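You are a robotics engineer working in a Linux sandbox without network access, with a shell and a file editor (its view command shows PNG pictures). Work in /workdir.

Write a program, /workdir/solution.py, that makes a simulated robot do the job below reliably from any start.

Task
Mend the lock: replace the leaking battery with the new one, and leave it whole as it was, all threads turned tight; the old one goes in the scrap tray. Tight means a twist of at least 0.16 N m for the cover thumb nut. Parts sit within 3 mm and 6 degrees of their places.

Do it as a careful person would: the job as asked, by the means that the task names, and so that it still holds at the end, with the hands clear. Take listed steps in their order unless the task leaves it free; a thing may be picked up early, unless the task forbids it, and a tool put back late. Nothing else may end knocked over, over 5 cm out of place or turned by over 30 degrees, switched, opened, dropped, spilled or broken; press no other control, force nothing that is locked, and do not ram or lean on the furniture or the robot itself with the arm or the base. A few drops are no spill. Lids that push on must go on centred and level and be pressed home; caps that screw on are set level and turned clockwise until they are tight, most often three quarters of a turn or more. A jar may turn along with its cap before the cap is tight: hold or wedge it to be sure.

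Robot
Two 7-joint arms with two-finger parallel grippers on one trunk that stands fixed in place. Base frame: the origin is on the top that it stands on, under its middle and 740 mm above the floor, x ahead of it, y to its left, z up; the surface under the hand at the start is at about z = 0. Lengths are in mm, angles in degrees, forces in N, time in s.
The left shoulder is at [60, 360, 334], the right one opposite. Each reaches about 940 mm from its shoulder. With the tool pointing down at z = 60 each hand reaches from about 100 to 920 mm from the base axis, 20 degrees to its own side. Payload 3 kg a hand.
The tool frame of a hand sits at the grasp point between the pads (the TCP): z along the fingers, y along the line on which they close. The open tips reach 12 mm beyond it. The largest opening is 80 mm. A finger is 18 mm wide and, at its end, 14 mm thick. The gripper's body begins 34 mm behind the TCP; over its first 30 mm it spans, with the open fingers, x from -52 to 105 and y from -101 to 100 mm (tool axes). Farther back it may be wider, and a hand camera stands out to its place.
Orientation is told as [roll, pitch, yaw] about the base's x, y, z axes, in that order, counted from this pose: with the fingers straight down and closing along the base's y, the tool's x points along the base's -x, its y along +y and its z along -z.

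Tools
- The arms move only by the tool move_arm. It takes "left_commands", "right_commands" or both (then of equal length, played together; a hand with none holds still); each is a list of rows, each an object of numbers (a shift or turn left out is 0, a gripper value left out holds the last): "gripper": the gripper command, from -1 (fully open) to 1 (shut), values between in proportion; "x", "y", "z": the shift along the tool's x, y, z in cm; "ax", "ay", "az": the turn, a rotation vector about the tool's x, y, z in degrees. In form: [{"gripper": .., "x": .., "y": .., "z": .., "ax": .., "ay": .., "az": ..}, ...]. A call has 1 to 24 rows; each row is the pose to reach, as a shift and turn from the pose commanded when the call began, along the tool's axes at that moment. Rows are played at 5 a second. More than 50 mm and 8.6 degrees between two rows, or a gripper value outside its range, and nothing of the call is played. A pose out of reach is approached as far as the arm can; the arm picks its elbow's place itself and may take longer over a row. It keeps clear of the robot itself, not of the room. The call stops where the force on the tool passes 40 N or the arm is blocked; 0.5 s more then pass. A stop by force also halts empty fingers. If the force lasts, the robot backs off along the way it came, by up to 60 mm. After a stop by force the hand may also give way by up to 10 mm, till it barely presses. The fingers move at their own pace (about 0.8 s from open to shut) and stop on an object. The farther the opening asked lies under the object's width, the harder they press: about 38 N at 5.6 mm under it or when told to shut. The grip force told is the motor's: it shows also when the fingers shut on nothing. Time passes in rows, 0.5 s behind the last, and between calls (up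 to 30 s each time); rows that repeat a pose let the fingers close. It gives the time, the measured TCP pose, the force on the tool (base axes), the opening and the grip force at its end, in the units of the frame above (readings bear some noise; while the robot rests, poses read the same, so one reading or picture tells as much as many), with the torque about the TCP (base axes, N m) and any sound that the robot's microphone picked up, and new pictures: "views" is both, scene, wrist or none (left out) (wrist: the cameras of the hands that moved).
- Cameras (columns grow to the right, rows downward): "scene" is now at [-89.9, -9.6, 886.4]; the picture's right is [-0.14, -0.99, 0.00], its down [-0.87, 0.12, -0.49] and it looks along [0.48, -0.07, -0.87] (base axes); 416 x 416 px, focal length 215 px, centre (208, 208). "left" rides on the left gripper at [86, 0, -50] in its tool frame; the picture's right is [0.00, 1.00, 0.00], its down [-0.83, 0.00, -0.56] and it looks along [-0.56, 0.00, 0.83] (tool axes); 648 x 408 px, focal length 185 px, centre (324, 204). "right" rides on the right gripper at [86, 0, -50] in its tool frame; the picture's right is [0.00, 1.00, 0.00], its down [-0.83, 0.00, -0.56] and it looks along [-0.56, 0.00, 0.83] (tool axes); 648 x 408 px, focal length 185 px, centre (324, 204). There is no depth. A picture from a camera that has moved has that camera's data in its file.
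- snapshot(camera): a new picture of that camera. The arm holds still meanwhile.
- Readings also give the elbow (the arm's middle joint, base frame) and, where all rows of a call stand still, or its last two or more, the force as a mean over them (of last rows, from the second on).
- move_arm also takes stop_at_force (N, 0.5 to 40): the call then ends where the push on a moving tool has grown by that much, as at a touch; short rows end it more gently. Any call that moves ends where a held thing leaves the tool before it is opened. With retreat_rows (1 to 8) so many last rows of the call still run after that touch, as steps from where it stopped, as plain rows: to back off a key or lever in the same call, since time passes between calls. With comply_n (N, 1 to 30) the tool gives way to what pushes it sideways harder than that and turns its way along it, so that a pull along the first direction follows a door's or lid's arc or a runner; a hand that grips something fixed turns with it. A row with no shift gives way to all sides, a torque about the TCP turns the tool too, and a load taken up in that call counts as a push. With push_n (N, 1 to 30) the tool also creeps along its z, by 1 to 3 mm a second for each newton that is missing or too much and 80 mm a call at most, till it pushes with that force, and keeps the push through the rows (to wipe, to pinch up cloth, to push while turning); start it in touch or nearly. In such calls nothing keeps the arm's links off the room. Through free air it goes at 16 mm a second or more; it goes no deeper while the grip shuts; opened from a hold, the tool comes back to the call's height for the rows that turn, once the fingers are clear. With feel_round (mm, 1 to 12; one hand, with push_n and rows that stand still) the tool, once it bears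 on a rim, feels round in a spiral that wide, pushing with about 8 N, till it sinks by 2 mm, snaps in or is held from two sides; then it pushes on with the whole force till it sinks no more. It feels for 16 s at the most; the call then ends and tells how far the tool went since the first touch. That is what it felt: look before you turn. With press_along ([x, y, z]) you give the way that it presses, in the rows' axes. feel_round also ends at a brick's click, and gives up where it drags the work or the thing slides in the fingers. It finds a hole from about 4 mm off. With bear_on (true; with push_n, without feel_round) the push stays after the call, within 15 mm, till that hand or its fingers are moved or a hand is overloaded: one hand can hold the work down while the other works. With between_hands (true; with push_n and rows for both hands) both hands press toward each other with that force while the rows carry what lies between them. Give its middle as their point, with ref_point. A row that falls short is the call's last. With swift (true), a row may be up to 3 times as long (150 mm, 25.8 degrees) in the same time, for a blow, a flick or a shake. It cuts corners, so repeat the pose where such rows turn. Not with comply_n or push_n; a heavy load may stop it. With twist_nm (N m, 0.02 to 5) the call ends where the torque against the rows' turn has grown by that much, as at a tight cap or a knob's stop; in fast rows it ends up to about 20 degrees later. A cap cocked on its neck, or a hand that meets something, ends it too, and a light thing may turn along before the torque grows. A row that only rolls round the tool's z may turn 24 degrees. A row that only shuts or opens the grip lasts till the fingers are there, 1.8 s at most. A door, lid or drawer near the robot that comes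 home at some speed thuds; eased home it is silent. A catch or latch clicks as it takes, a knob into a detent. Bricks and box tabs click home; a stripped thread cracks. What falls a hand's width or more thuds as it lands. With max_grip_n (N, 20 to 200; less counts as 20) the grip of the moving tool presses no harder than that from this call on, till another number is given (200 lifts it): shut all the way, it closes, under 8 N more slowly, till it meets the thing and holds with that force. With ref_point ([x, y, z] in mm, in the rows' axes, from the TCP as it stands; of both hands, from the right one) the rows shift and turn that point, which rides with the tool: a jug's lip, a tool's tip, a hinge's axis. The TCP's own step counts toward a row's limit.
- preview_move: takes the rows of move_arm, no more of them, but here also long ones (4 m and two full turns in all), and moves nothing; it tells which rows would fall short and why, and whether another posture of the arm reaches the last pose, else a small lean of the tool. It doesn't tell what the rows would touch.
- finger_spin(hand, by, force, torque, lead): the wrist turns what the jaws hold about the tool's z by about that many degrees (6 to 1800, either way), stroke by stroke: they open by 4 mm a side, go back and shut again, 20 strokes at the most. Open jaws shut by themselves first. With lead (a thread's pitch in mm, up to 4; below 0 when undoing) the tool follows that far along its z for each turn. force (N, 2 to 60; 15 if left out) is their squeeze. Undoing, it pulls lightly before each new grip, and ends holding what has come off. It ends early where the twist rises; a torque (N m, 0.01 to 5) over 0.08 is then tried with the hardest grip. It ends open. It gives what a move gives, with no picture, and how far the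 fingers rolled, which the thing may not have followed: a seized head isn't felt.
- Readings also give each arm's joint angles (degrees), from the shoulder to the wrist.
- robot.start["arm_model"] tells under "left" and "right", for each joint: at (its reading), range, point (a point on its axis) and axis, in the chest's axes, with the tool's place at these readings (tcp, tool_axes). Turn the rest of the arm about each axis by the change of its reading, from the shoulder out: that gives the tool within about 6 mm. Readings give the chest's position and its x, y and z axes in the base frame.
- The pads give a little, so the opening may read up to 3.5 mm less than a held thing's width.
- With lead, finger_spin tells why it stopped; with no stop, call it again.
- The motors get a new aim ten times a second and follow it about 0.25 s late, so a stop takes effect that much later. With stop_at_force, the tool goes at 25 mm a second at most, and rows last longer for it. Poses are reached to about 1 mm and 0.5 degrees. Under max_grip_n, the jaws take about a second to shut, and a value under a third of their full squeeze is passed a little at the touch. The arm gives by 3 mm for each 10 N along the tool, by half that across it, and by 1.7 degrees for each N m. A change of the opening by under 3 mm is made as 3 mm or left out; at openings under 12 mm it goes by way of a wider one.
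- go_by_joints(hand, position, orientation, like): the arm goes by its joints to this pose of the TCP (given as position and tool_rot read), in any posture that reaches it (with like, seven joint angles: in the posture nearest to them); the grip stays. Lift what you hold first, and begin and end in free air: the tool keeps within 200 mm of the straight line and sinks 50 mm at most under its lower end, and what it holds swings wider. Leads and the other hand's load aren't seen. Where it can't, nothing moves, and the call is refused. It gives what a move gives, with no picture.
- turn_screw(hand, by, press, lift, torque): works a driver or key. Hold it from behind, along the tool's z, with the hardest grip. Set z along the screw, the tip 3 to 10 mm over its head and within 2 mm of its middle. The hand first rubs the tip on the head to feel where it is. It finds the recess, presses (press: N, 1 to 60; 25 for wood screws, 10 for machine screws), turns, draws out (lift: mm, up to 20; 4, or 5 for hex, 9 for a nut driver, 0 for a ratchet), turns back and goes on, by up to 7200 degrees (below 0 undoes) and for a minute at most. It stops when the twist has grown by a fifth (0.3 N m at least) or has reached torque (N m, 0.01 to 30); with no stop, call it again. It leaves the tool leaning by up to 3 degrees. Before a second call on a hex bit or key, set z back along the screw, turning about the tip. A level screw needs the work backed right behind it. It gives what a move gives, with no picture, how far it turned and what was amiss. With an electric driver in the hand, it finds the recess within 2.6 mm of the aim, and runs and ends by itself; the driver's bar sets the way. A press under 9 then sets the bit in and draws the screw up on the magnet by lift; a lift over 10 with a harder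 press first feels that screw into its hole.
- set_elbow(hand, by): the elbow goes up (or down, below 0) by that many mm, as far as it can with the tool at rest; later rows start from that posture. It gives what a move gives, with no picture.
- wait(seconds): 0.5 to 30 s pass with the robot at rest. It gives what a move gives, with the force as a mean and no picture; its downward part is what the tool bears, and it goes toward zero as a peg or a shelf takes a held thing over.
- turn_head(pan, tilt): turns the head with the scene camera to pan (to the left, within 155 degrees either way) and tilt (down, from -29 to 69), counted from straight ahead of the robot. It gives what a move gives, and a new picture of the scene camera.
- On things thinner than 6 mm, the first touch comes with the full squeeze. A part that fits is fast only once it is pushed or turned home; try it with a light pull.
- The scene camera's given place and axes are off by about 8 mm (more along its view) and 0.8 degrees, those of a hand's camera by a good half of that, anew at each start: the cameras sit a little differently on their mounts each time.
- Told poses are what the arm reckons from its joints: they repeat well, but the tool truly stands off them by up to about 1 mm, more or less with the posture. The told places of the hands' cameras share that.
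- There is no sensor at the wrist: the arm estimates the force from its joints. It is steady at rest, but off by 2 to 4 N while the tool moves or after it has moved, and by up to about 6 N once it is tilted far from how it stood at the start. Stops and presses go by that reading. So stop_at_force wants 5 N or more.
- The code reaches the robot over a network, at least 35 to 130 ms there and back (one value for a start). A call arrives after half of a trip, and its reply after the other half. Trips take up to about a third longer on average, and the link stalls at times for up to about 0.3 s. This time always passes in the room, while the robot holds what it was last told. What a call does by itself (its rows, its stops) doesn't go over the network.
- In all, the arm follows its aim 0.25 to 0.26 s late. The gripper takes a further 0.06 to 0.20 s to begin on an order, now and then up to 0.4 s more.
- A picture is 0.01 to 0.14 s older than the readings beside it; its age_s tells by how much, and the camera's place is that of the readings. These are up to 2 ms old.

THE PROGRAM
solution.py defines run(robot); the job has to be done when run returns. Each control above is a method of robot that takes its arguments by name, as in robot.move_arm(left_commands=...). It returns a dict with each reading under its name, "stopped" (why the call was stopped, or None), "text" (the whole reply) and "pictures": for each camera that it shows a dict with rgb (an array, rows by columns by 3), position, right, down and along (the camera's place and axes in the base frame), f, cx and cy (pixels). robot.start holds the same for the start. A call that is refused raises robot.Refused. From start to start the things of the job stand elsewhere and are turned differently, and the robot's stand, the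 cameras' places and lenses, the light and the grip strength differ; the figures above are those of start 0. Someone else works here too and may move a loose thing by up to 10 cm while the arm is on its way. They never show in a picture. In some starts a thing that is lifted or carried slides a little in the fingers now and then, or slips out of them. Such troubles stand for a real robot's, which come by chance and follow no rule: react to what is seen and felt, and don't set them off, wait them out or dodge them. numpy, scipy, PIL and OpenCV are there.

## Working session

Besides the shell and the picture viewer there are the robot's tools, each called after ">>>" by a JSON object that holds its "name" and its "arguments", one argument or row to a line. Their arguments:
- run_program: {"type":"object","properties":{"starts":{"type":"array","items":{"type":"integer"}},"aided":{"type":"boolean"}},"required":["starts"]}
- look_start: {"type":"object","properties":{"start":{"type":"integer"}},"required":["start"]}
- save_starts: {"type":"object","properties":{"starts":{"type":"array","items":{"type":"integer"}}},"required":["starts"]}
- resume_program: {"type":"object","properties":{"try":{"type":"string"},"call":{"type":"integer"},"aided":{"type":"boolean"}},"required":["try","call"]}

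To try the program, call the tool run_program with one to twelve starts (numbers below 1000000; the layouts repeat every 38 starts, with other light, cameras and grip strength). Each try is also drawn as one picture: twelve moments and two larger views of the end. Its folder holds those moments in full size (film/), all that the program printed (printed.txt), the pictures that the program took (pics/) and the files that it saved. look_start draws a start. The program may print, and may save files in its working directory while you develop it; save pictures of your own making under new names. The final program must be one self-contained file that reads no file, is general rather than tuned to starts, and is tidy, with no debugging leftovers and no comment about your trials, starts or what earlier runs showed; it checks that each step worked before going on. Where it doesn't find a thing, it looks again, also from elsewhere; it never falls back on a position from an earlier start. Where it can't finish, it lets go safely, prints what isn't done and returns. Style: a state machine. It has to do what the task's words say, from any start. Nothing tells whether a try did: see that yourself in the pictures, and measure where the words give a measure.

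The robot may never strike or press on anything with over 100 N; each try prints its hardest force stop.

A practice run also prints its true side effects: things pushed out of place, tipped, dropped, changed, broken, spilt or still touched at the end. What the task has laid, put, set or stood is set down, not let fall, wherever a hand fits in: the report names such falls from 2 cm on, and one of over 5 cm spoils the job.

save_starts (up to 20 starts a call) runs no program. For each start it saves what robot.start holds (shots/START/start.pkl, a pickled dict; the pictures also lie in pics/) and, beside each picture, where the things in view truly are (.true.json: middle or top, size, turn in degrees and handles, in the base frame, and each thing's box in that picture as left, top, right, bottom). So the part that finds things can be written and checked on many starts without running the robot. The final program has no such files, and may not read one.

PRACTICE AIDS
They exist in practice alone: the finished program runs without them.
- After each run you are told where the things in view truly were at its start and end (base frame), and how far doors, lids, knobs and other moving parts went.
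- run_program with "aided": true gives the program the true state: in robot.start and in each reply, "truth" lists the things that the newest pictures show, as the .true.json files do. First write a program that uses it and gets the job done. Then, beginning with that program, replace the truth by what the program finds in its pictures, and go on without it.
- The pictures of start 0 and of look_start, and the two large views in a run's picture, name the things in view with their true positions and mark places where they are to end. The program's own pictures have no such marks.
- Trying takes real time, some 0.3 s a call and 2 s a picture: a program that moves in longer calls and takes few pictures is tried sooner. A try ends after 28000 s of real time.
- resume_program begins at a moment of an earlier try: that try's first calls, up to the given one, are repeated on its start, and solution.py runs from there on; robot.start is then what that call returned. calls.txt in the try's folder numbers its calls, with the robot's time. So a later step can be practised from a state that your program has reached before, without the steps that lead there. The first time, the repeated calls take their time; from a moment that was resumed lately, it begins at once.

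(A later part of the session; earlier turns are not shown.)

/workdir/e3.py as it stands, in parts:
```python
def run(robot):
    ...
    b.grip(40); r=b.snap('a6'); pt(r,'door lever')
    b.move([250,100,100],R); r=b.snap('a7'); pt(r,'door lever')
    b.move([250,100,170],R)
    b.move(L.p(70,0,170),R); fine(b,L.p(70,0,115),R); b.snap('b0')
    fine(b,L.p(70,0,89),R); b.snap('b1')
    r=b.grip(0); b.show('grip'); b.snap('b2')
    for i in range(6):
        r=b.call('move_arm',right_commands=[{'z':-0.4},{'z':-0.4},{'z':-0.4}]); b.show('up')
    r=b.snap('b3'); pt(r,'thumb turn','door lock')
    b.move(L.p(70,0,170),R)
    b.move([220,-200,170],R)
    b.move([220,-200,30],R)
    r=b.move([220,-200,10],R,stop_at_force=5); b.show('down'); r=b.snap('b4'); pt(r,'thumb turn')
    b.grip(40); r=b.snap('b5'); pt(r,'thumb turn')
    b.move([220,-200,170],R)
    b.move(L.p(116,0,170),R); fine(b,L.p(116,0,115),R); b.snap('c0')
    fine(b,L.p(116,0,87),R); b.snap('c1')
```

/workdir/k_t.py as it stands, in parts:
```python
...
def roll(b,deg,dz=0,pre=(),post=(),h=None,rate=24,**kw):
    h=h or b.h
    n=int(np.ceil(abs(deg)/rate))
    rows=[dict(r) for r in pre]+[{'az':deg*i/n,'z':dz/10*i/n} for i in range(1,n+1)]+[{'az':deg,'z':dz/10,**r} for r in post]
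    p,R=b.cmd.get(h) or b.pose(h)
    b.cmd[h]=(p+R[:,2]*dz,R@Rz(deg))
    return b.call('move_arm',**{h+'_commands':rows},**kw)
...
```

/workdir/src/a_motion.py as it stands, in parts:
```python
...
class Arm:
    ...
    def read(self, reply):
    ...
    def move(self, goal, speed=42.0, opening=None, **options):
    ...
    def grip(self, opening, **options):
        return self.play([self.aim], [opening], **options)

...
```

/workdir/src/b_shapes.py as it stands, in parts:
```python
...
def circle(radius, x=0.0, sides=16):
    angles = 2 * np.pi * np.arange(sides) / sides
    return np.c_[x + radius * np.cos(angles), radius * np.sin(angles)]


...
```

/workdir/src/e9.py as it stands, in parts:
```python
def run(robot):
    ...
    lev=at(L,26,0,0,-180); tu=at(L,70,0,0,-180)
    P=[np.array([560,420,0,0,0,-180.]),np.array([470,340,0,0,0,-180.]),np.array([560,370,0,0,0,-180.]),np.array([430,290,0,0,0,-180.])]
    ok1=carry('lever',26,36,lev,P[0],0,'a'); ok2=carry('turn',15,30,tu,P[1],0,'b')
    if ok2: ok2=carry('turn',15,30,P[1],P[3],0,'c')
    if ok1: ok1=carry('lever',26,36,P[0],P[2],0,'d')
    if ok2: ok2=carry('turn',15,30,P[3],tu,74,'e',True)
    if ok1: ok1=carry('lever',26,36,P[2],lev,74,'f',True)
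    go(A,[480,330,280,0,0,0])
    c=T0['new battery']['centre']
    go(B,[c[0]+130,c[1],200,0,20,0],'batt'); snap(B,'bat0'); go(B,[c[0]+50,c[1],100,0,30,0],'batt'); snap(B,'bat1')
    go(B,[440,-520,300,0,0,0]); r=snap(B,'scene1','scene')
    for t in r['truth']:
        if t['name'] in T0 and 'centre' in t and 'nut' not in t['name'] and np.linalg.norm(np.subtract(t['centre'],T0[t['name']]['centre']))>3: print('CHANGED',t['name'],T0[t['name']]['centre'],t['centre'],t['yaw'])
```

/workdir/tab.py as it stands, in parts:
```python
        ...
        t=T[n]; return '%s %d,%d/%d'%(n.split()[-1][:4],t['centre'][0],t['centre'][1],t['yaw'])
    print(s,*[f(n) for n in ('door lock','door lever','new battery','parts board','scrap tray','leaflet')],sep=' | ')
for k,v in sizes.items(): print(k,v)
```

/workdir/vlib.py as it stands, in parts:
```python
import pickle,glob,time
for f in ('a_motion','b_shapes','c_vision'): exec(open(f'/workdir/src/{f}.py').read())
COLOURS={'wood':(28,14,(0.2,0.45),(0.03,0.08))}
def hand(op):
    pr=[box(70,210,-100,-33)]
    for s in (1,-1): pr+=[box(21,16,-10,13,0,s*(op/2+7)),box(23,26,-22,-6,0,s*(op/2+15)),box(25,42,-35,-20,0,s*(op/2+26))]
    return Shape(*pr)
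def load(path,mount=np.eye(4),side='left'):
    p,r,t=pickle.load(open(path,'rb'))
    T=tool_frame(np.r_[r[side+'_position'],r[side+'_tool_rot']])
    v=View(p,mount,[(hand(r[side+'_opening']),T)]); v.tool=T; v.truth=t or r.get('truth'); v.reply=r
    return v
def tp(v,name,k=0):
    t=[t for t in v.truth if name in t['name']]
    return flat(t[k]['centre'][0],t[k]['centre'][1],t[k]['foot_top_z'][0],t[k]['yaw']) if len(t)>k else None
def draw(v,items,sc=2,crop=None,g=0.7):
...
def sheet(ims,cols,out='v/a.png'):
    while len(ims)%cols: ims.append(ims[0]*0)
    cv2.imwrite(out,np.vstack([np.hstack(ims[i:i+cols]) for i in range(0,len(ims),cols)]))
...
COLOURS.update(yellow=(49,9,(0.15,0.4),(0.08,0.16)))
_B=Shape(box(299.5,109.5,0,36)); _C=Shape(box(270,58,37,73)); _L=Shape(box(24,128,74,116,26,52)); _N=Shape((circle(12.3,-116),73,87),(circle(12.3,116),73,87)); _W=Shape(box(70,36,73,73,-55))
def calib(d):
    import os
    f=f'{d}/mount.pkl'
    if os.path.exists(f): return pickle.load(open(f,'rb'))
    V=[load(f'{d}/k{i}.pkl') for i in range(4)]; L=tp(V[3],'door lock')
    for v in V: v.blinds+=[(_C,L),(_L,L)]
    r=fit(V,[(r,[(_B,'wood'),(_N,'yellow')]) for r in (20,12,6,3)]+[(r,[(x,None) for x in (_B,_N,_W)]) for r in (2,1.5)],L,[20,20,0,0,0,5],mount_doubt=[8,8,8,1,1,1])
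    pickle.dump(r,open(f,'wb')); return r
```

```bash
cd /workdir; cp src/a_motion.py src/old_a_motion.py
cat > src/a_geometry.py <<'E'
"""Replaces the leaking battery of a key-card door lock.

The left arm takes the lock apart (lever, thumb turn, two thumb nuts, cover, clamp, battery) and
builds it up again in the reverse order; the right arm helps where the left cannot reach. Things
are found by fitting their outlines to the pictures. The job is a state machine (class Job) that
moves one part at a time and checks each move. Lengths are in mm, angles in degrees, forces in N.
"""
import itertools
import re
from dataclasses import dataclass

import cv2
import numpy as np
from scipy.optimize import least_squares
from scipy.spatial.transform import Rotation

UP = np.array([0.0, 0.0, 1.0])
DOWN = np.diag([-1.0, 1.0, -1.0])


class Trouble(Exception):
    """A step went wrong and has to be tried again."""


# ---------------------------------------------------------------- geometry
# A frame is a 4 x 4 matrix. A tool pose is [x, y, z, roll, pitch, yaw], the yaw not wrapped.

def turn(roll=0.0, pitch=0.0, yaw=0.0):
    return Rotation.from_euler("xyz", [roll, pitch, yaw], degrees=True).as_matrix()


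def frame(position=(0, 0, 0), rotation=np.eye(3)):
    matrix = np.eye(4)
    matrix[:3, :3], matrix[:3, 3] = rotation, position
    return matrix


def flat(x=0.0, y=0.0, z=0.0, yaw=0.0):
    return frame((x, y, z), turn(yaw=yaw))


def twist(six):
    return frame(six[:3], Rotation.from_rotvec(six[3:], degrees=True).as_matrix())


def apply(matrix, points):
    return np.asarray(points, float) @ matrix[:3, :3].T + matrix[:3, 3]


def inverse(matrix):
    return frame(-matrix[:3, :3].T @ matrix[:3, 3], matrix[:3, :3].T)


def heading(matrix):
    return float(np.degrees(np.arctan2(matrix[1, 0], matrix[0, 0])))


def tilt(matrix):
    return float(np.degrees(np.arccos(np.clip(matrix[2, 2], -1, 1))))


def distance(first, second):
    return float(np.linalg.norm(first[:3, 3] - second[:3, 3]))


def wrap(angle, period=360.0):
    return (angle + period / 2) % period - period / 2


def ramp(values, zero, one):
    return np.clip((values - zero) / (one - zero), 0.0, 1.0)


def lattice(*axes):
    return np.stack(np.meshgrid(*axes, indexing="ij"), -1).reshape(-1, len(axes)).astype(float)


def tool_frame(pose):
    return frame(pose[:3], turn(*pose[3:]) @ DOWN)


def tool_pose(matrix):
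    angles = Rotation.from_matrix(matrix[:3, :3] @ DOWN).as_euler("xyz", degrees=True)
    return np.r_[matrix[:3, 3], angles]


def shifted(pose, z=0.0, yaw=0.0):
    return pose + np.array([0, 0, z, 0, 0, yaw])


def box(length, width, foot, top, x=0.0, y=0.0):
    return np.array([[1, 1], [-1, 1], [-1, -1], [1, -1]]) * [length / 2, width / 2] + [x, y], foot, top


def cylinder(radius, foot, top, x=0.0, y=0.0):
    angles = np.radians(np.arange(0, 360, 22.5))
    return np.c_[x + radius * np.cos(angles), y + radius * np.sin(angles)], foot, top


class Shape:
    """A union of upright convex prisms (outline, foot, top), with samples along their edges."""

    def __init__(self, *prisms):
        self.prisms, self.corners, self.planes, samples = prisms, [], [], []
        for outline, foot, top in prisms:
            low, high = (np.c_[outline, np.full(len(outline), z)] for z in (foot, top))
            along = np.roll(low, -1, 0) - low
            out = np.cross(along, UP) / np.linalg.norm(along, axis=1)[:, None]
            self.corners.append(np.r_[low, high])
            self.planes.append((np.r_[out, [UP, -UP]], np.r_[(out * low).sum(1), top, -foot]))
            for i in range(len(outline)):
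                edges = [(high[i], along[i], UP, out[i] if top > foot else -UP, out[i] + UP * (top > foot))]
                if top > foot:
                    edges += [(low[i], along[i], -UP, out[i], out[i] - UP),
                              (low[i], high[i] - low[i], out[i], out[i - 1], out[i] + out[i - 1])]
                for start, way, face, other, outward in edges:
                    length = np.linalg.norm(way)
                    count = int(np.clip(length / 2, 2, 50))
                    samples += [(start + way * (k + 0.5) / count, way / length, face, other, outward)
                                for k in range(count)]
        self.points, self.tangents, self.faces, self.others, self.outward = np.transpose(samples, (1, 0, 2))
        self.low, self.high = self.points.min(0), self.points.max(0)
        self.middle = (self.low + self.high) / 2

    def placed(self, x, z):
        return Shape(*((outline + [x, 0], foot + z, top + z) for outline, foot, top in self.prisms))

    def hides(self, pose, eye, points):
        """Tells for each point whether this shape stands between it and the eye."""
        back = inverse(pose)
        eye = apply(back, eye)
        rays = apply(back, points) - eye
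        hidden = np.zeros(len(points), bool)
        for normals, offsets in self.planes:
            rates = rays @ normals.T + 1e-9
            crossings = (offsets - 0.3 - normals @ eye) / rates
            enter = np.where(rates < 0, crossings, 0.0).max(1)
            hidden |= enter < np.where(rates > 0, crossings, 1.0).min(1).clip(max=1.0)
        return hidden
E
cat > src/b_things.py <<'E'


# ---------------------------------------------------------------- the things of the job
# The lock's x runs from its battery end to its thumb turn end, its y along the lever, its z up from
# the table. A part has the same axes and its origin in its foot.

# Hue, its spread, and the ramps (from 0 to 1) of saturation and of value, the lit table being white.
COLOURS = {
    "wood": (28, 14, (0.2, 0.45), (0.03, 0.08)),
    "yellow": (47, 7, (0.15, 0.45), (0.08, 0.16)),
    "orange": (27, 8, (0.35, 0.65), (0.15, 0.35)),
    "red": (2, 10, (0.2, 0.45), (0.05, 0.12)),
    "blue": (215, 15, (0.25, 0.55), (0.1, 0.25)),
    "grey": (190, 105, (-1, 0), (0.8, 0.62)),
    "black": (0, 180, (-1, 0), (0.3, 0.14)),
}


@dataclass(eq=False)
class Thing:
    name: str
    shape: Shape
    looks: list                 # (shape, colour): the outlines to go by; None is any edge
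    period: float = 180.0       # the turn after which it looks the same
    pose: np.ndarray = None


@dataclass(eq=False)
class Part(Thing):
    seat: np.ndarray = None     # its frame in the lock
    grip: np.ndarray = None     # the tool's frame in the part
    width: float = 0.0          # between the fingers
    opening: float = 0.0        # of the fingers while they pass it
    lead_in: float = 0.0        # how far over its seat it meets its pins, spindle or brackets
    fastening: str = "loose"    # loose, snap or thread
    place: str = "lock"         # lock, table, tray, hand or astray


def part(name, prisms, colour, seat, grip, width, opening, lead_in, **more):
    shape = Shape(*prisms)
    more.setdefault("looks", [(shape, colour)])
    return Part(name, shape, seat=flat(seat[0], 0, seat[1]), grip=tool_frame([0, 0, grip[0], 0, 0, grip[1]]),
                width=width, opening=opening, lead_in=lead_in, **more)


BLOCK = Shape(box(299.5, 109.5, 0, 36))
WORKS = Shape(box(264, 50, 36, 41), box(110, 36, 41, 48, -48), box(56, 36, 41, 50, 70),
              box(24, 24, 41, 60, 26), box(8, 8, 60, 96, 26), box(6, 6, 50, 86, 70),
              *(box(9, 9, 41, 86, x) for x in (-116, 116)), *(box(5, 5, 41, 68, -22.5, y) for y in (-20, 20)))
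COVER = [box(270, 58.4, 0, 36)]
WINDOW = Shape(box(70, 36, 36, 36, -55))
LEVER = [box(18, 124.5, 32, 42, 0, 52), cylinder(11.3, 0, 32), box(18, 8, 4, 32, 0, 110)]
BATTERY = [box(104.5, 29.6, 0, 17)]
NUT = [cylinder(12.4, 0, 14)]
TRAY = Shape(box(150, 100, 0, 30))
TRAY_FLOOR = 4.0
PAGE = Shape(box(420, 315, 0, 0))
PAGE_REST = frame((0, -8, 132), turn(roll=56))
LEAFLET = Shape(*(box(430, 200 - 20 * k, 0, min(30 * k + 30, 270), 0, 10 * k) for k in range(9)))
PILLARS = Shape(cylinder(45, 0, 500), *(cylinder(75, 0, 400, 60, y) for y in (-360, 360)))


def lock_parts():
    """The lock's parts in the order in which they come off."""
    return [
        part("lever", LEVER, "black", (26, 74), (26, -90), 22.7, 36, 22, period=360, fastening="snap"),
        part("thumb turn", [box(12.6, 31.6, 0, 22)], "red", (70, 74), (15, -90), 12.5, 28, 12, fastening="snap"),
        part("far nut", NUT, "yellow", (116, 73), (14, 0), 23.3, 32, 13, period=1, fastening="thread"),
        part("near nut", NUT, "yellow", (-116, 73), (14, 0), 23.3, 32, 13, period=1, fastening="thread"),
        part("cover", COVER, None, (0, 37), (31, 0), 57.9, 74, 32, period=360,
             looks=[(WINDOW, "black"), (Shape(*COVER), None)]),
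        part("clamp", [box(18, 49.6, 0, 10)], "orange", (-22.5, 58), (13.3, 0), 49.3, 64, 11),
        part("old battery", BATTERY, "grey", (-48, 41), (16, 0), 29.5, 44, 8),
    ]


def new_battery():
    return part("new battery", BATTERY, "blue", (-48, 41), (16, 0), 29.5, 44, 8, place="astray")


def fingers(opening):
    """The open fingers in the tool's frame."""
    return [box(length, width, foot, top, 0, side * (opening + width) / 2) for side in (-1, 1)
            for length, width, foot, top in ((19, 14, -8, 12), (20, 26, -20, -8), (24, 44, -34, -20))]
E
cat > src/c_vision.py <<'E'


# ---------------------------------------------------------------- seeing

class View:
    """One picture, balanced so that the lit table is white. Blinds are (shape, frame) that hide things."""

    def __init__(self, picture, mount=np.eye(4), hand=()):
        axes = np.array([picture[name] for name in ("right", "down", "along")], float).T
        self.camera = frame(picture["position"], Rotation.from_matrix(axes).as_matrix()) @ mount
        self.focal, self.centre = picture["f"], np.array([picture["cx"], picture["cy"]]) - 0.5
        self.hand, self.blinds = list(hand), []
        rgb = cv2.GaussianBlur(np.asarray(picture["rgb"], np.float32), (0, 0), 0.6) + 0.5
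        self.size = np.array(rgb.shape[1::-1])
        pixels = rgb[:rgb.shape[0] * 2 // 3:3, ::3].reshape(-1, 3)
        paleness = pixels.min(1) / pixels.max(1)
        pale = pixels[paleness >= min(0.7, np.percentile(paleness, 80))]
        light = pale.sum(1)
        low, high = np.percentile(light, [60, 90])
        self.rgb = rgb / np.median(pale[(light >= low) & (light <= high)], 0).astype(np.float32)
        self.hue, self.saturation, self.value = cv2.split(cv2.cvtColor(self.rgb + 0.02, cv2.COLOR_RGB2HSV))
        self.masks = {}

    def mask(self, colour):
        """How well each pixel fits a named colour, from 0 to 1; "print" is fine detail of any colour."""
        if colour == "print" and colour not in self.masks:
            smooth = cv2.GaussianBlur(self.value, (0, 0), 2)
            self.masks[colour] = ramp(cv2.GaussianBlur(np.abs(self.value / smooth - 1), (0, 0), 2.5), 0.02, 0.08)
        if colour not in self.masks:
            hue, spread, saturation, value = COLOURS[colour]
            shade = ramp(self.saturation, *saturation) * ramp(self.value, *value)
            self.masks[colour] = shade * ramp(np.abs(wrap(self.hue - hue)), spread + 5, spread)
        return self.masks[colour]

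    def project(self, points, camera=None):
        local = apply(inverse(self.camera if camera is None else camera), points)
        return local[..., :2] / np.maximum(local[..., 2:], 1.0) * self.focal + self.centre

    def sample(self, image, points):
        pixels = np.clip(np.rint(self.project(points)), 0, self.size - 1).astype(int)
        return image[pixels[..., 1], pixels[..., 0]]

    def shows(self, points):
        pixels = self.project(points)
        seen = ((pixels > 3) & (pixels < self.size - 4)).all(1) & (apply(inverse(self.camera), points)[:, 2] > 15)
        for shape, pose in self.hand + self.blinds:
            seen[seen] = ~shape.hides(pose, self.camera[:3, 3], points[seen])
        return seen

    def outline(self, shape, pose):
        """The visible outline: its points on the shape, their pixels and the outward normals there."""
        eye = self.camera[:3, 3]
        sight = apply(inverse(pose), eye) - shape.points
        rim = ((sight * shape.faces).sum(1) > 0) != ((sight * shape.others).sum(1) > 0)
        beyond = apply(pose, shape.points[rim] + 0.6 * shape.outward[rim])
        rim[rim] = self.shows(apply(pose, shape.points[rim])) & ~shape.hides(pose, eye, beyond)
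        local = shape.points[rim]
        pixels = self.project(apply(pose, local))
        along = self.project(apply(pose, local + 0.1 * shape.tangents[rim])) - pixels
        inward = self.project(apply(pose, local - 0.1 * shape.outward[rim])) - pixels
        normals = along[:, ::-1] * [1, -1] / (np.linalg.norm(along, axis=1)[:, None] + 1e-9)
        return local, pixels, normals * -np.sign((normals * inward).sum(1))[:, None]

    def offsets(self, pixels, normals, colour, reach):
        """How far along each normal the colour ends or, with no colour, any edge lies; NaN if nowhere."""
        if not len(pixels):
            return np.zeros(0)
        steps = np.arange(-reach - 2, reach + 2.01, 0.5)
        image = self.mask(colour) if colour else self.rgb
        profile = 0
        for side in (-1, 0, 1):
            centres = pixels + side * normals[:, ::-1] * [1, -1]
            spots = (centres[:, None] + normals[:, None] * steps[:, None]).astype(np.float32)
            profile = profile + cv2.remap(image, spots, None, cv2.INTER_LINEAR, borderMode=cv2.BORDER_REPLICATE) / 3
        change = profile[:, 2:-4] - profile[:, 4:-2]
        if colour:
            strength = (profile[:, :-6] - profile[:, 6:] + change) / 2
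        else:
            grey = change.mean(2, keepdims=True)
            strength = 4.5 * np.linalg.norm(2 * (change - grey) + grey, axis=2)
        steps = steps[3:-3]
        best = np.argmax((strength * np.exp(-0.5 * (steps / reach) ** 2))[:, 1:-1], 1) + 1
        before, peak, after = (strength[np.arange(len(best)), best + k] for k in (-1, 0, 1))
        between = 0.25 * (before - after) / np.minimum(before - 2 * peak + after, -1e-6)
        return np.where(peak > 0.2, steps[best] + np.clip(between, -0.5, 0.5), np.nan)


def fit(views, rounds, pose, doubt, axes=None, mount_doubt=(0,) * 6):
    """Fits a frame, and with mount_doubt the camera's mount, to outlines; returns it and the mount's change.

    A round is (reach in pixels, looks). The doubts tell how far it may be off along and about
    three axes; 0 holds that one.
    """
    axes = frame(pose[:3, 3]) if axes is None else axes
    spread = np.r_[doubt, mount_doubt].astype(float)
    cameras, free = [view.camera for view in views], spread > 0

    def unpack(values):
        change = np.zeros(12)
        change[free] = values * spread[free]
        return axes @ twist(change[:6]) @ inverse(axes) @ pose, twist(change[6:])

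    def misfit(values, found, scale):
        placed, mount = unpack(values)
        gaps = np.concatenate([((view.project(apply(placed, local), camera @ mount) - pixels) * normals).sum(1) - off
                               for view, camera, local, pixels, normals, off in found])
        return np.r_[np.sign(gaps) * scale * np.sqrt(np.log1p((gaps / scale) ** 2)), values]

    values = np.zeros(free.sum())
    for reach, looks in rounds:
        found = []
        for (view, camera), (shape, colour) in itertools.product(zip(views, cameras), looks):
            local, pixels, normals = view.outline(shape, unpack(values)[0])
            off = view.offsets(pixels, normals, colour, reach)
            found.append((view, camera, *(array[np.isfinite(off)] for array in (local, pixels, normals, off))))
        values = least_squares(misfit, values, args=(found, reach / 4), method="lm", xtol=1e-3, max_nfev=200).x
        for view, camera in zip(views, cameras):
            view.camera = camera @ unpack(values)[1]
    return unpack(values)


def agreement(views, looks, pose):
    """The share of the visible outlines that lies on edges of the pictures."""
    hits = []
    for view, (shape, _) in itertools.product(views, looks):
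        _, pixels, normals = view.outline(shape, pose)
        hits += list(np.abs(view.offsets(pixels, normals, None, 3)) < 1.1)
    return sum(hits) / max(len(hits), 12)


def rounds_for(looks, reaches=(8, 4, 2)):
    """Rounds that close in by colour and end on the edges."""
    coloured, plain = [look for look in looks if look[1]], [(shape, None) for shape, _ in looks]
    return [(reach, coloured) for reach in reaches] + [(2, plain), (1.5, plain)]


def refine(views, looks, pose, doubt, axes=None):
    """Fits a frame by colour and by edges alone; returns the better one's agreement and frame."""
    plain = [(shape, None) for shape, _ in looks]
    poses = [fit(views, rounds, pose, doubt, axes)[0]
             for rounds in (rounds_for(looks), [(reach, plain) for reach in (4, 2, 1.5)])]
    return max(((agreement(views, looks, pose), pose) for pose in poses), key=lambda pair: pair[0])


def probes(shape, rest):
    """For each prism resting so: points on its top, and rings around its top and its foot."""
    rising = int(np.argmax(np.abs(rest[2, :3])))
    order = np.argsort([axis for axis in range(3) if axis != rising] + [rising])
    square = lattice(np.linspace(-1, 1, 5), np.linspace(-1, 1, 5), [np.sign(rest[2, rising])])
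    ring = square[np.abs(square[:, :2]).max(1) == 1][:, order]
    upright = np.arange(3) == rising
    corners = shape.corners[0]
    middle, half = (corners.max(0) + corners.min(0)) / 2, np.ptp(corners, axis=0) / 2
    wide = np.where(upright, half, 1.08 * half + 5)
    return [apply(rest, middle + points) for points in
            (square[:, order] * np.where(upright, half, 0.8 * half), ring * wide, ring * np.where(upright, -wide, wide))]


def search(view, looks, rest, period, area, count=3):
    """Tries a thing at all places of the area (x, y range) and at all turns; returns (score, frame) of the best."""
    looks = [(probes(shape, rest), view.mask(colour)) for shape, colour in looks if colour]
    top = looks[0][0][0]
    anchor, sides = top.mean(0), np.ptp(top[:, :2], axis=0)
    step = float(np.clip(sides.min() / 5, 4, 14))
    spots = lattice(*(np.arange(*span, step) for span in area), [anchor[2]])
    spots = spots[view.sample(cv2.dilate(looks[0][1], np.ones((13, 13))), spots) > 0.5]
    spots = spots[view.shows(spots)]
    yaws = np.arange(0, period, np.clip(900 / sides.max(), 6, 20))
    scores = np.zeros((len(spots), len(yaws)))
    for (column, yaw), (groups, mask) in itertools.product(enumerate(yaws), looks):
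        inside, high, low = (view.sample(mask, spots[:, None] + (points - anchor) @ turn(yaw=yaw).T)
                             for points in groups)
        scores[:, column] += (inside.mean(1) - np.minimum(high, low).mean(1)) / len(looks)
    best = []
    while len(best) < count and scores.size and scores.max() > 0.15:
        row, column = np.unravel_index(np.argmax(scores), scores.shape)
        best.append((scores[row, column], flat(*spots[row], yaws[column]) @ frame(-anchor) @ rest))
        near = np.linalg.norm(spots - spots[row], axis=1) < sides.max() / 2
        scores[np.ix_(near, np.abs(wrap(yaws - yaws[column], period)) < 50)] = 0
    return best
E
python3 - <<'E'
import re
s=open('/workdir/vlib.py').read()
s=s.replace("for f in ('a_motion','b_shapes','c_vision')","for f in ('a_geometry','b_things','c_vision')")
s=re.sub(r"COLOURS=\{.*\n","",s); s=re.sub(r"COLOURS.update.*\n","",s)
s=re.sub(r"def hand\(op\):.*?return Shape\(\*pr\)\n","def hand(op): return Shape(box(70,210,-100,-33),*fingers(op))\n",s,flags=re.S)
s=s.replace("(circle(12.3,-116),73,87),(circle(12.3,116),73,87)","cylinder(12.3,73,87,-116),cylinder(12.3,73,87,116)")
s+='''
PARTS={p.name:p for p in lock_parts()+[new_battery()]}
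TN={'lever':'door lever','thumb turn':'thumb turn','cover':'lock cover','clamp':'battery clamp','old battery':'leaking battery','new battery':'new battery','near nut':'cover thumb nut','far nut':'cover thumb nut'}
def truepose(t):
    F=flat(*t['centre'][:2],t['foot_top_z'][0],t['yaw'])
    return F@flat(0,-51.7) if 'lever' in t['name'] else F
'''
open('/workdir/vlib.py','w').write(s)
E
rm -f runs/*/mount.pkl; rm src/b_shapes.py; cat > t.py <<'E'
exec(open('vlib.py').read())
import json
AREA=((60,720),(-640,500))
P=PARTS
LOOKS=[(BLOCK,'wood'),(WINDOW.placed(0,37),'black')]+[(P[n].shape.placed(P[n].seat[0,3],P[n].seat[2,3]),P[n].looks[0][1]) for n in ('far nut','near nut','thumb turn','lever')]
ims=[]
for s in (2,6,7,9,13,14,16,17,20,24,26,36):
    p,r,T=pickle.load(open(f'runs/012_start{s}/scene0.pkl','rb')); v=View(p); v.truth=T
    t=time.time(); line=[]; items=[]
    for name,looks,rest,per in (('door lock',LOOKS,np.eye(4),360),('leaflet',[(PAGE,'print')],PAGE_REST,360),('scrap tray',[(TRAY,'red')],np.eye(4),180),('new battery',P['new battery'].looks,flat(z=8),180)):
        b=search(v,looks,rest,per,AREA); tt=tp(v,name)
        if not b: line.append(name[-4:]+' none'); continue
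        F=b[0][1]@inverse(rest); items.append((looks[0][0],b[0][1]))
        if name=='door lock': v.blinds=[(Shape(box(310,130,0,75),box(30,130,70,116,26,52)),F)]
        if name=='leaflet': v.blinds+=[(LEAFLET,F)]
        line.append('%s %s %s'%(name[-4:],[round(x[0],2) for x in b[:2]],(np.round((F-tt)[:2,3]).astype(int).tolist(),round(wrap(heading(F)-heading(tt),per))) if tt is not None else '?'))
    print(s,' | '.join(line).replace('np.float64',''),'%.1f'%(time.time()-t))
    v.blinds=[]; ims.append(draw(v,items,1.6)[100:450,100:600])
sheet(ims,3)
E
python3 t.py
```

```text
2 lock [(0.35), (0.18)] ([-10, 18], -4) | flet [(1.0), (1.0)] ([-335, 235], -95) | tray [(0.98), (0.68)] ([-12, 13], -1) | tery [(0.77), (0.49)] ([-9, 20], -7) 15.4
6 lock [(0.49), (0.23)] ([-5, 6], -3) | flet [(1.0), (1.0)] ? | tray [(1.0), (0.67)] ([2, -6], -3) | tery [(0.98), (0.46)] ([-3, 14], 6) 14.2
7 lock [(0.49), (0.23)] ([-14, 0], -1) | flet [(1.0), (1.0)] ? | tray [(1.0), (0.7)] ([-17, -9], -4) | tery none 14.4
9 lock [(0.49), (0.27)] ([-2, -21], 1) | flet [(1.0), (1.0)] ? | tray none | tery [(0.43), (0.32)] ([-4, -12], 4) 14.9
13 lock [(0.44), (0.18)] ([8, 4], 2) | flet [(1.0), (1.0)] ? | tray [(0.99), (0.68)] ([6, 7], -2) | tery [(0.89), (0.45)] ([8, -3], 4) 13.7
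14 lock [(0.67), (0.33)] ([-1, -4], -1) | flet [(1.0), (1.0)] ([-359, -101], 87) | tray [(1.0), (0.68)] ([1, 9], -5) | tery [(0.98), (0.47)] ([-9, 0], 8) 15.5
16 lock [(0.36), (0.2)] ([-10, -16], -3) | flet [(1.0), (1.0)] ([-294, 478], 97) | tray [(0.97), (0.7)] ([-8, -23], -2) | tery [(0.4), (0.4)] ([-16, 30], -79) 14.4
17 lock [(0.31), (0.16)] ([-34, -6], -3) | flet [(1.0), (1.0)] ([-429, 54], -105) | tray [(1.0), (0.66)] ([-27, -15], -2) | tery [(0.9), (0.44)] ([-32, -2], -5) 13.1
20 lock [(0.67), (0.34)] ([-6, 16], 1) | flet [(1.0), (1.0)] ? | tray [(1.0), (0.68)] ([-9, 12], -4) | tery [(0.32)] ([29, -28], 55) 10.7
24 lock [(0.54), (0.3)] ([5, -9], -3) | flet [(1.0), (1.0)] ? | tray none | tery [(1.0), (0.51)] ([13, -11], -3) 10.3
26 lock [(0.57), (0.29)] ([21, -2], -3) | flet [(1.0), (1.0)] ([-364, 198], -127) | tray [(1.0), (0.68)] ([35, -6], 0) | tery [(1.0), (0.48)] ([23, -11], 1) 14.7
36 lock [(0.65), (0.27)] ([-3, -7], 1) | flet [(1.0), (1.0)] ([-182, 204], -108) | tray [(1.0), (0.68)] ([2, -6], -2) | tery [(0.19), (0.17)] ([-1, -43], 43) 14.4
```

View /workdir/v/a.png

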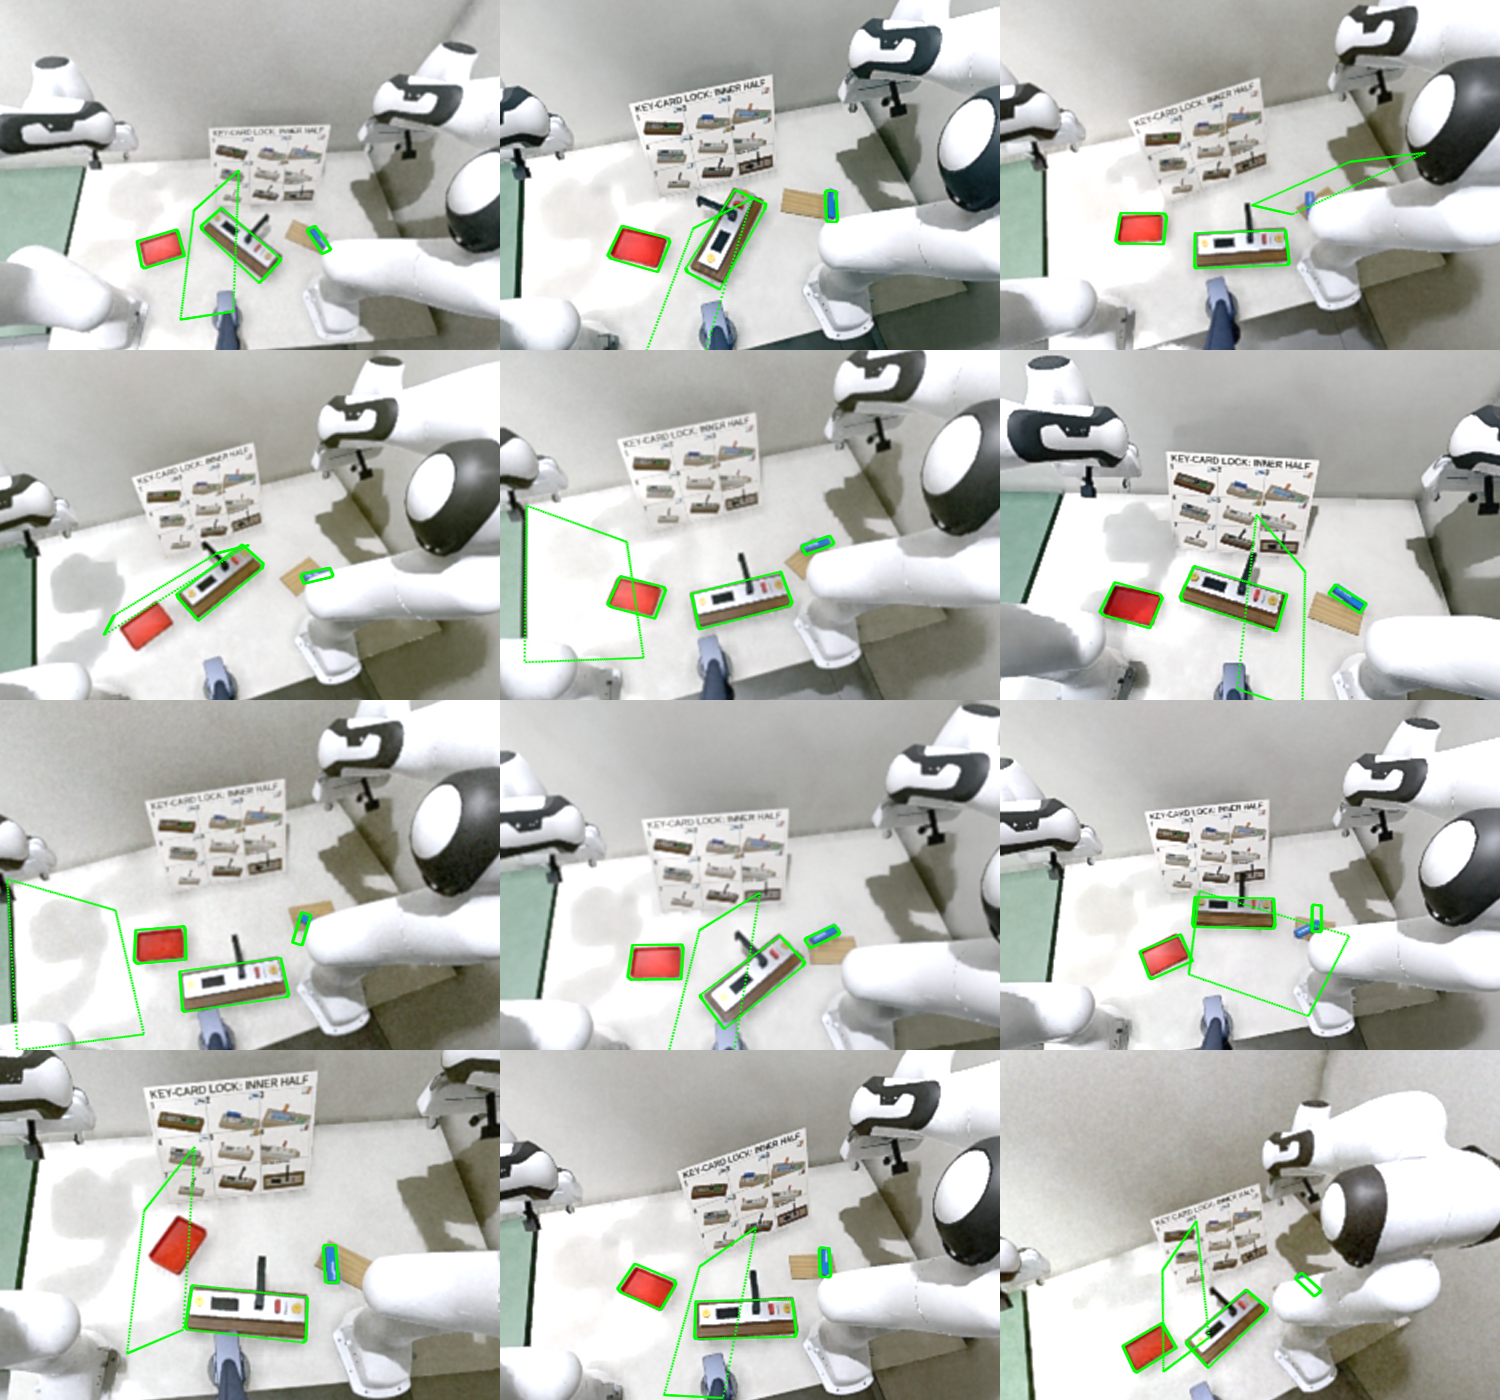

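```bash
cd /workdir; ls; ls src; wc -l src/*.py; cat src/a_geometry.py
```

```text
e1.py
e2.py
e3.py
e4.py
e5.py
e6.py
e7.py
e8.py
grid.py
k_t.py
kin0.py
lib0.py
mk.sh
mont.py
pics
pr.sh
runs
shots
solution.py
src
start0
t.py
tab.py
topng.py
v
v_leaf.py
v_top.py
vlib.py
a_geometry.py
a_motion.py
b_things.py
c_vision.py
e10.py
e11.py
e12.py
e13.py
e9.py
old_a_motion.py
x_dev.py
x_layouts.py
  139 src/a_geometry.py
  134 src/a_motion.py
   84 src/b_things.py
  180 src/c_vision.py
   47 src/e10.py
   69 src/e11.py
   21 src/e12.py
   39 src/e13.py
   63 src/e9.py
  134 src/old_a_motion.py
   15 src/x_dev.py
    1 src/x_layouts.py
  926 total
"""Replaces the leaking battery of a key-card door lock.

The left arm takes the lock apart (lever, thumb turn, two thumb nuts, cover, clamp, battery) and
builds it up again in the reverse order; the right arm helps where the left cannot reach. Things
are found by fitting their outlines to the pictures. The job is a state machine (class Job) that
moves one part at a time and checks each move. Lengths are in mm, angles in degrees, forces in N.
"""
import itertools
import re
from dataclasses import dataclass

import cv2
import numpy as np
from scipy.optimize import least_squares
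from scipy.spatial.transform import Rotation

UP = np.array([0.0, 0.0, 1.0])
DOWN = np.diag([-1.0, 1.0, -1.0])


class Trouble(Exception):
    """A step went wrong and has to be tried again."""


# ---------------------------------------------------------------- geometry
# A frame is a 4 x 4 matrix. A tool pose is [x, y, z, roll, pitch, yaw], the yaw not wrapped.

def turn(roll=0.0, pitch=0.0, yaw=0.0):
    return Rotation.from_euler("xyz", [roll, pitch, yaw], degrees=True).as_matrix()


def frame(position=(0, 0, 0), rotation=np.eye(3)):
    matrix = np.eye(4)
    matrix[:3, :3], matrix[:3, 3] = rotation, position
    return matrix


def flat(x=0.0, y=0.0, z=0.0, yaw=0.0):
    return frame((x, y, z), turn(yaw=yaw))


def twist(six):
    return frame(six[:3], Rotation.from_rotvec(six[3:], degrees=True).as_matrix())


def apply(matrix, points):
    return np.asarray(points, float) @ matrix[:3, :3].T + matrix[:3, 3]


def inverse(matrix):
    return frame(-matrix[:3, :3].T @ matrix[:3, 3], matrix[:3, :3].T)


def heading(matrix):
    return float(np.degrees(np.arctan2(matrix[1, 0], matrix[0, 0])))


def tilt(matrix):
    return float(np.degrees(np.arccos(np.clip(matrix[2, 2], -1, 1))))


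def distance(first, second):
    return float(np.linalg.norm(first[:3, 3] - second[:3, 3]))


def wrap(angle, period=360.0):
    return (angle + period / 2) % period - period / 2


def ramp(values, zero, one):
    return np.clip((values - zero) / (one - zero), 0.0, 1.0)


def lattice(*axes):
    return np.stack(np.meshgrid(*axes, indexing="ij"), -1).reshape(-1, len(axes)).astype(float)


def tool_frame(pose):
    return frame(pose[:3], turn(*pose[3:]) @ DOWN)


def tool_pose(matrix):
    angles = Rotation.from_matrix(matrix[:3, :3] @ DOWN).as_euler("xyz", degrees=True)
    return np.r_[matrix[:3, 3], angles]


def shifted(pose, z=0.0, yaw=0.0):
    return pose + np.array([0, 0, z, 0, 0, yaw])


def box(length, width, foot, top, x=0.0, y=0.0):
    return np.array([[1, 1], [-1, 1], [-1, -1], [1, -1]]) * [length / 2, width / 2] + [x, y], foot, top


def cylinder(radius, foot, top, x=0.0, y=0.0):
    angles = np.radians(np.arange(0, 360, 22.5))
    return np.c_[x + radius * np.cos(angles), y + radius * np.sin(angles)], foot, top


class Shape:
    """A union of upright convex prisms (outline, foot, top), with samples along their edges."""

    def __init__(self, *prisms):
        self.prisms, self.corners, self.planes, samples = prisms, [], [], []
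        for outline, foot, top in prisms:
            low, high = (np.c_[outline, np.full(len(outline), z)] for z in (foot, top))
            along = np.roll(low, -1, 0) - low
            out = np.cross(along, UP) / np.linalg.norm(along, axis=1)[:, None]
            self.corners.append(np.r_[low, high])
            self.planes.append((np.r_[out, [UP, -UP]], np.r_[(out * low).sum(1), top, -foot]))
            for i in range(len(outline)):
                edges = [(high[i], along[i], UP, out[i] if top > foot else -UP, out[i] + UP * (top > foot))]
                if top > foot:
                    edges += [(low[i], along[i], -UP, out[i], out[i] - UP),
                              (low[i], high[i] - low[i], out[i], out[i - 1], out[i] + out[i - 1])]
                for start, way, face, other, outward in edges:
                    length = np.linalg.norm(way)
                    count = int(np.clip(length / 2, 2, 50))
                    samples += [(start + way * (k + 0.5) / count, way / length, face, other, outward)
                                for k in range(count)]
        self.points, self.tangents, self.faces, self.others, self.outward = np.transpose(samples, (1, 0, 2))
        self.low, self.high = self.points.min(0), self.points.max(0)
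        self.middle = (self.low + self.high) / 2

    def placed(self, x, z):
        return Shape(*((outline + [x, 0], foot + z, top + z) for outline, foot, top in self.prisms))

    def hides(self, pose, eye, points):
        """Tells for each point whether this shape stands between it and the eye."""
        back = inverse(pose)
        eye = apply(back, eye)
        rays = apply(back, points) - eye
        hidden = np.zeros(len(points), bool)
        for normals, offsets in self.planes:
            rates = rays @ normals.T + 1e-9
            crossings = (offsets - 0.3 - normals @ eye) / rates
            enter = np.where(rates < 0, crossings, 0.0).max(1)
            hidden |= enter < np.where(rates > 0, crossings, 1.0).min(1).clip(max=1.0)
        return hidden
```

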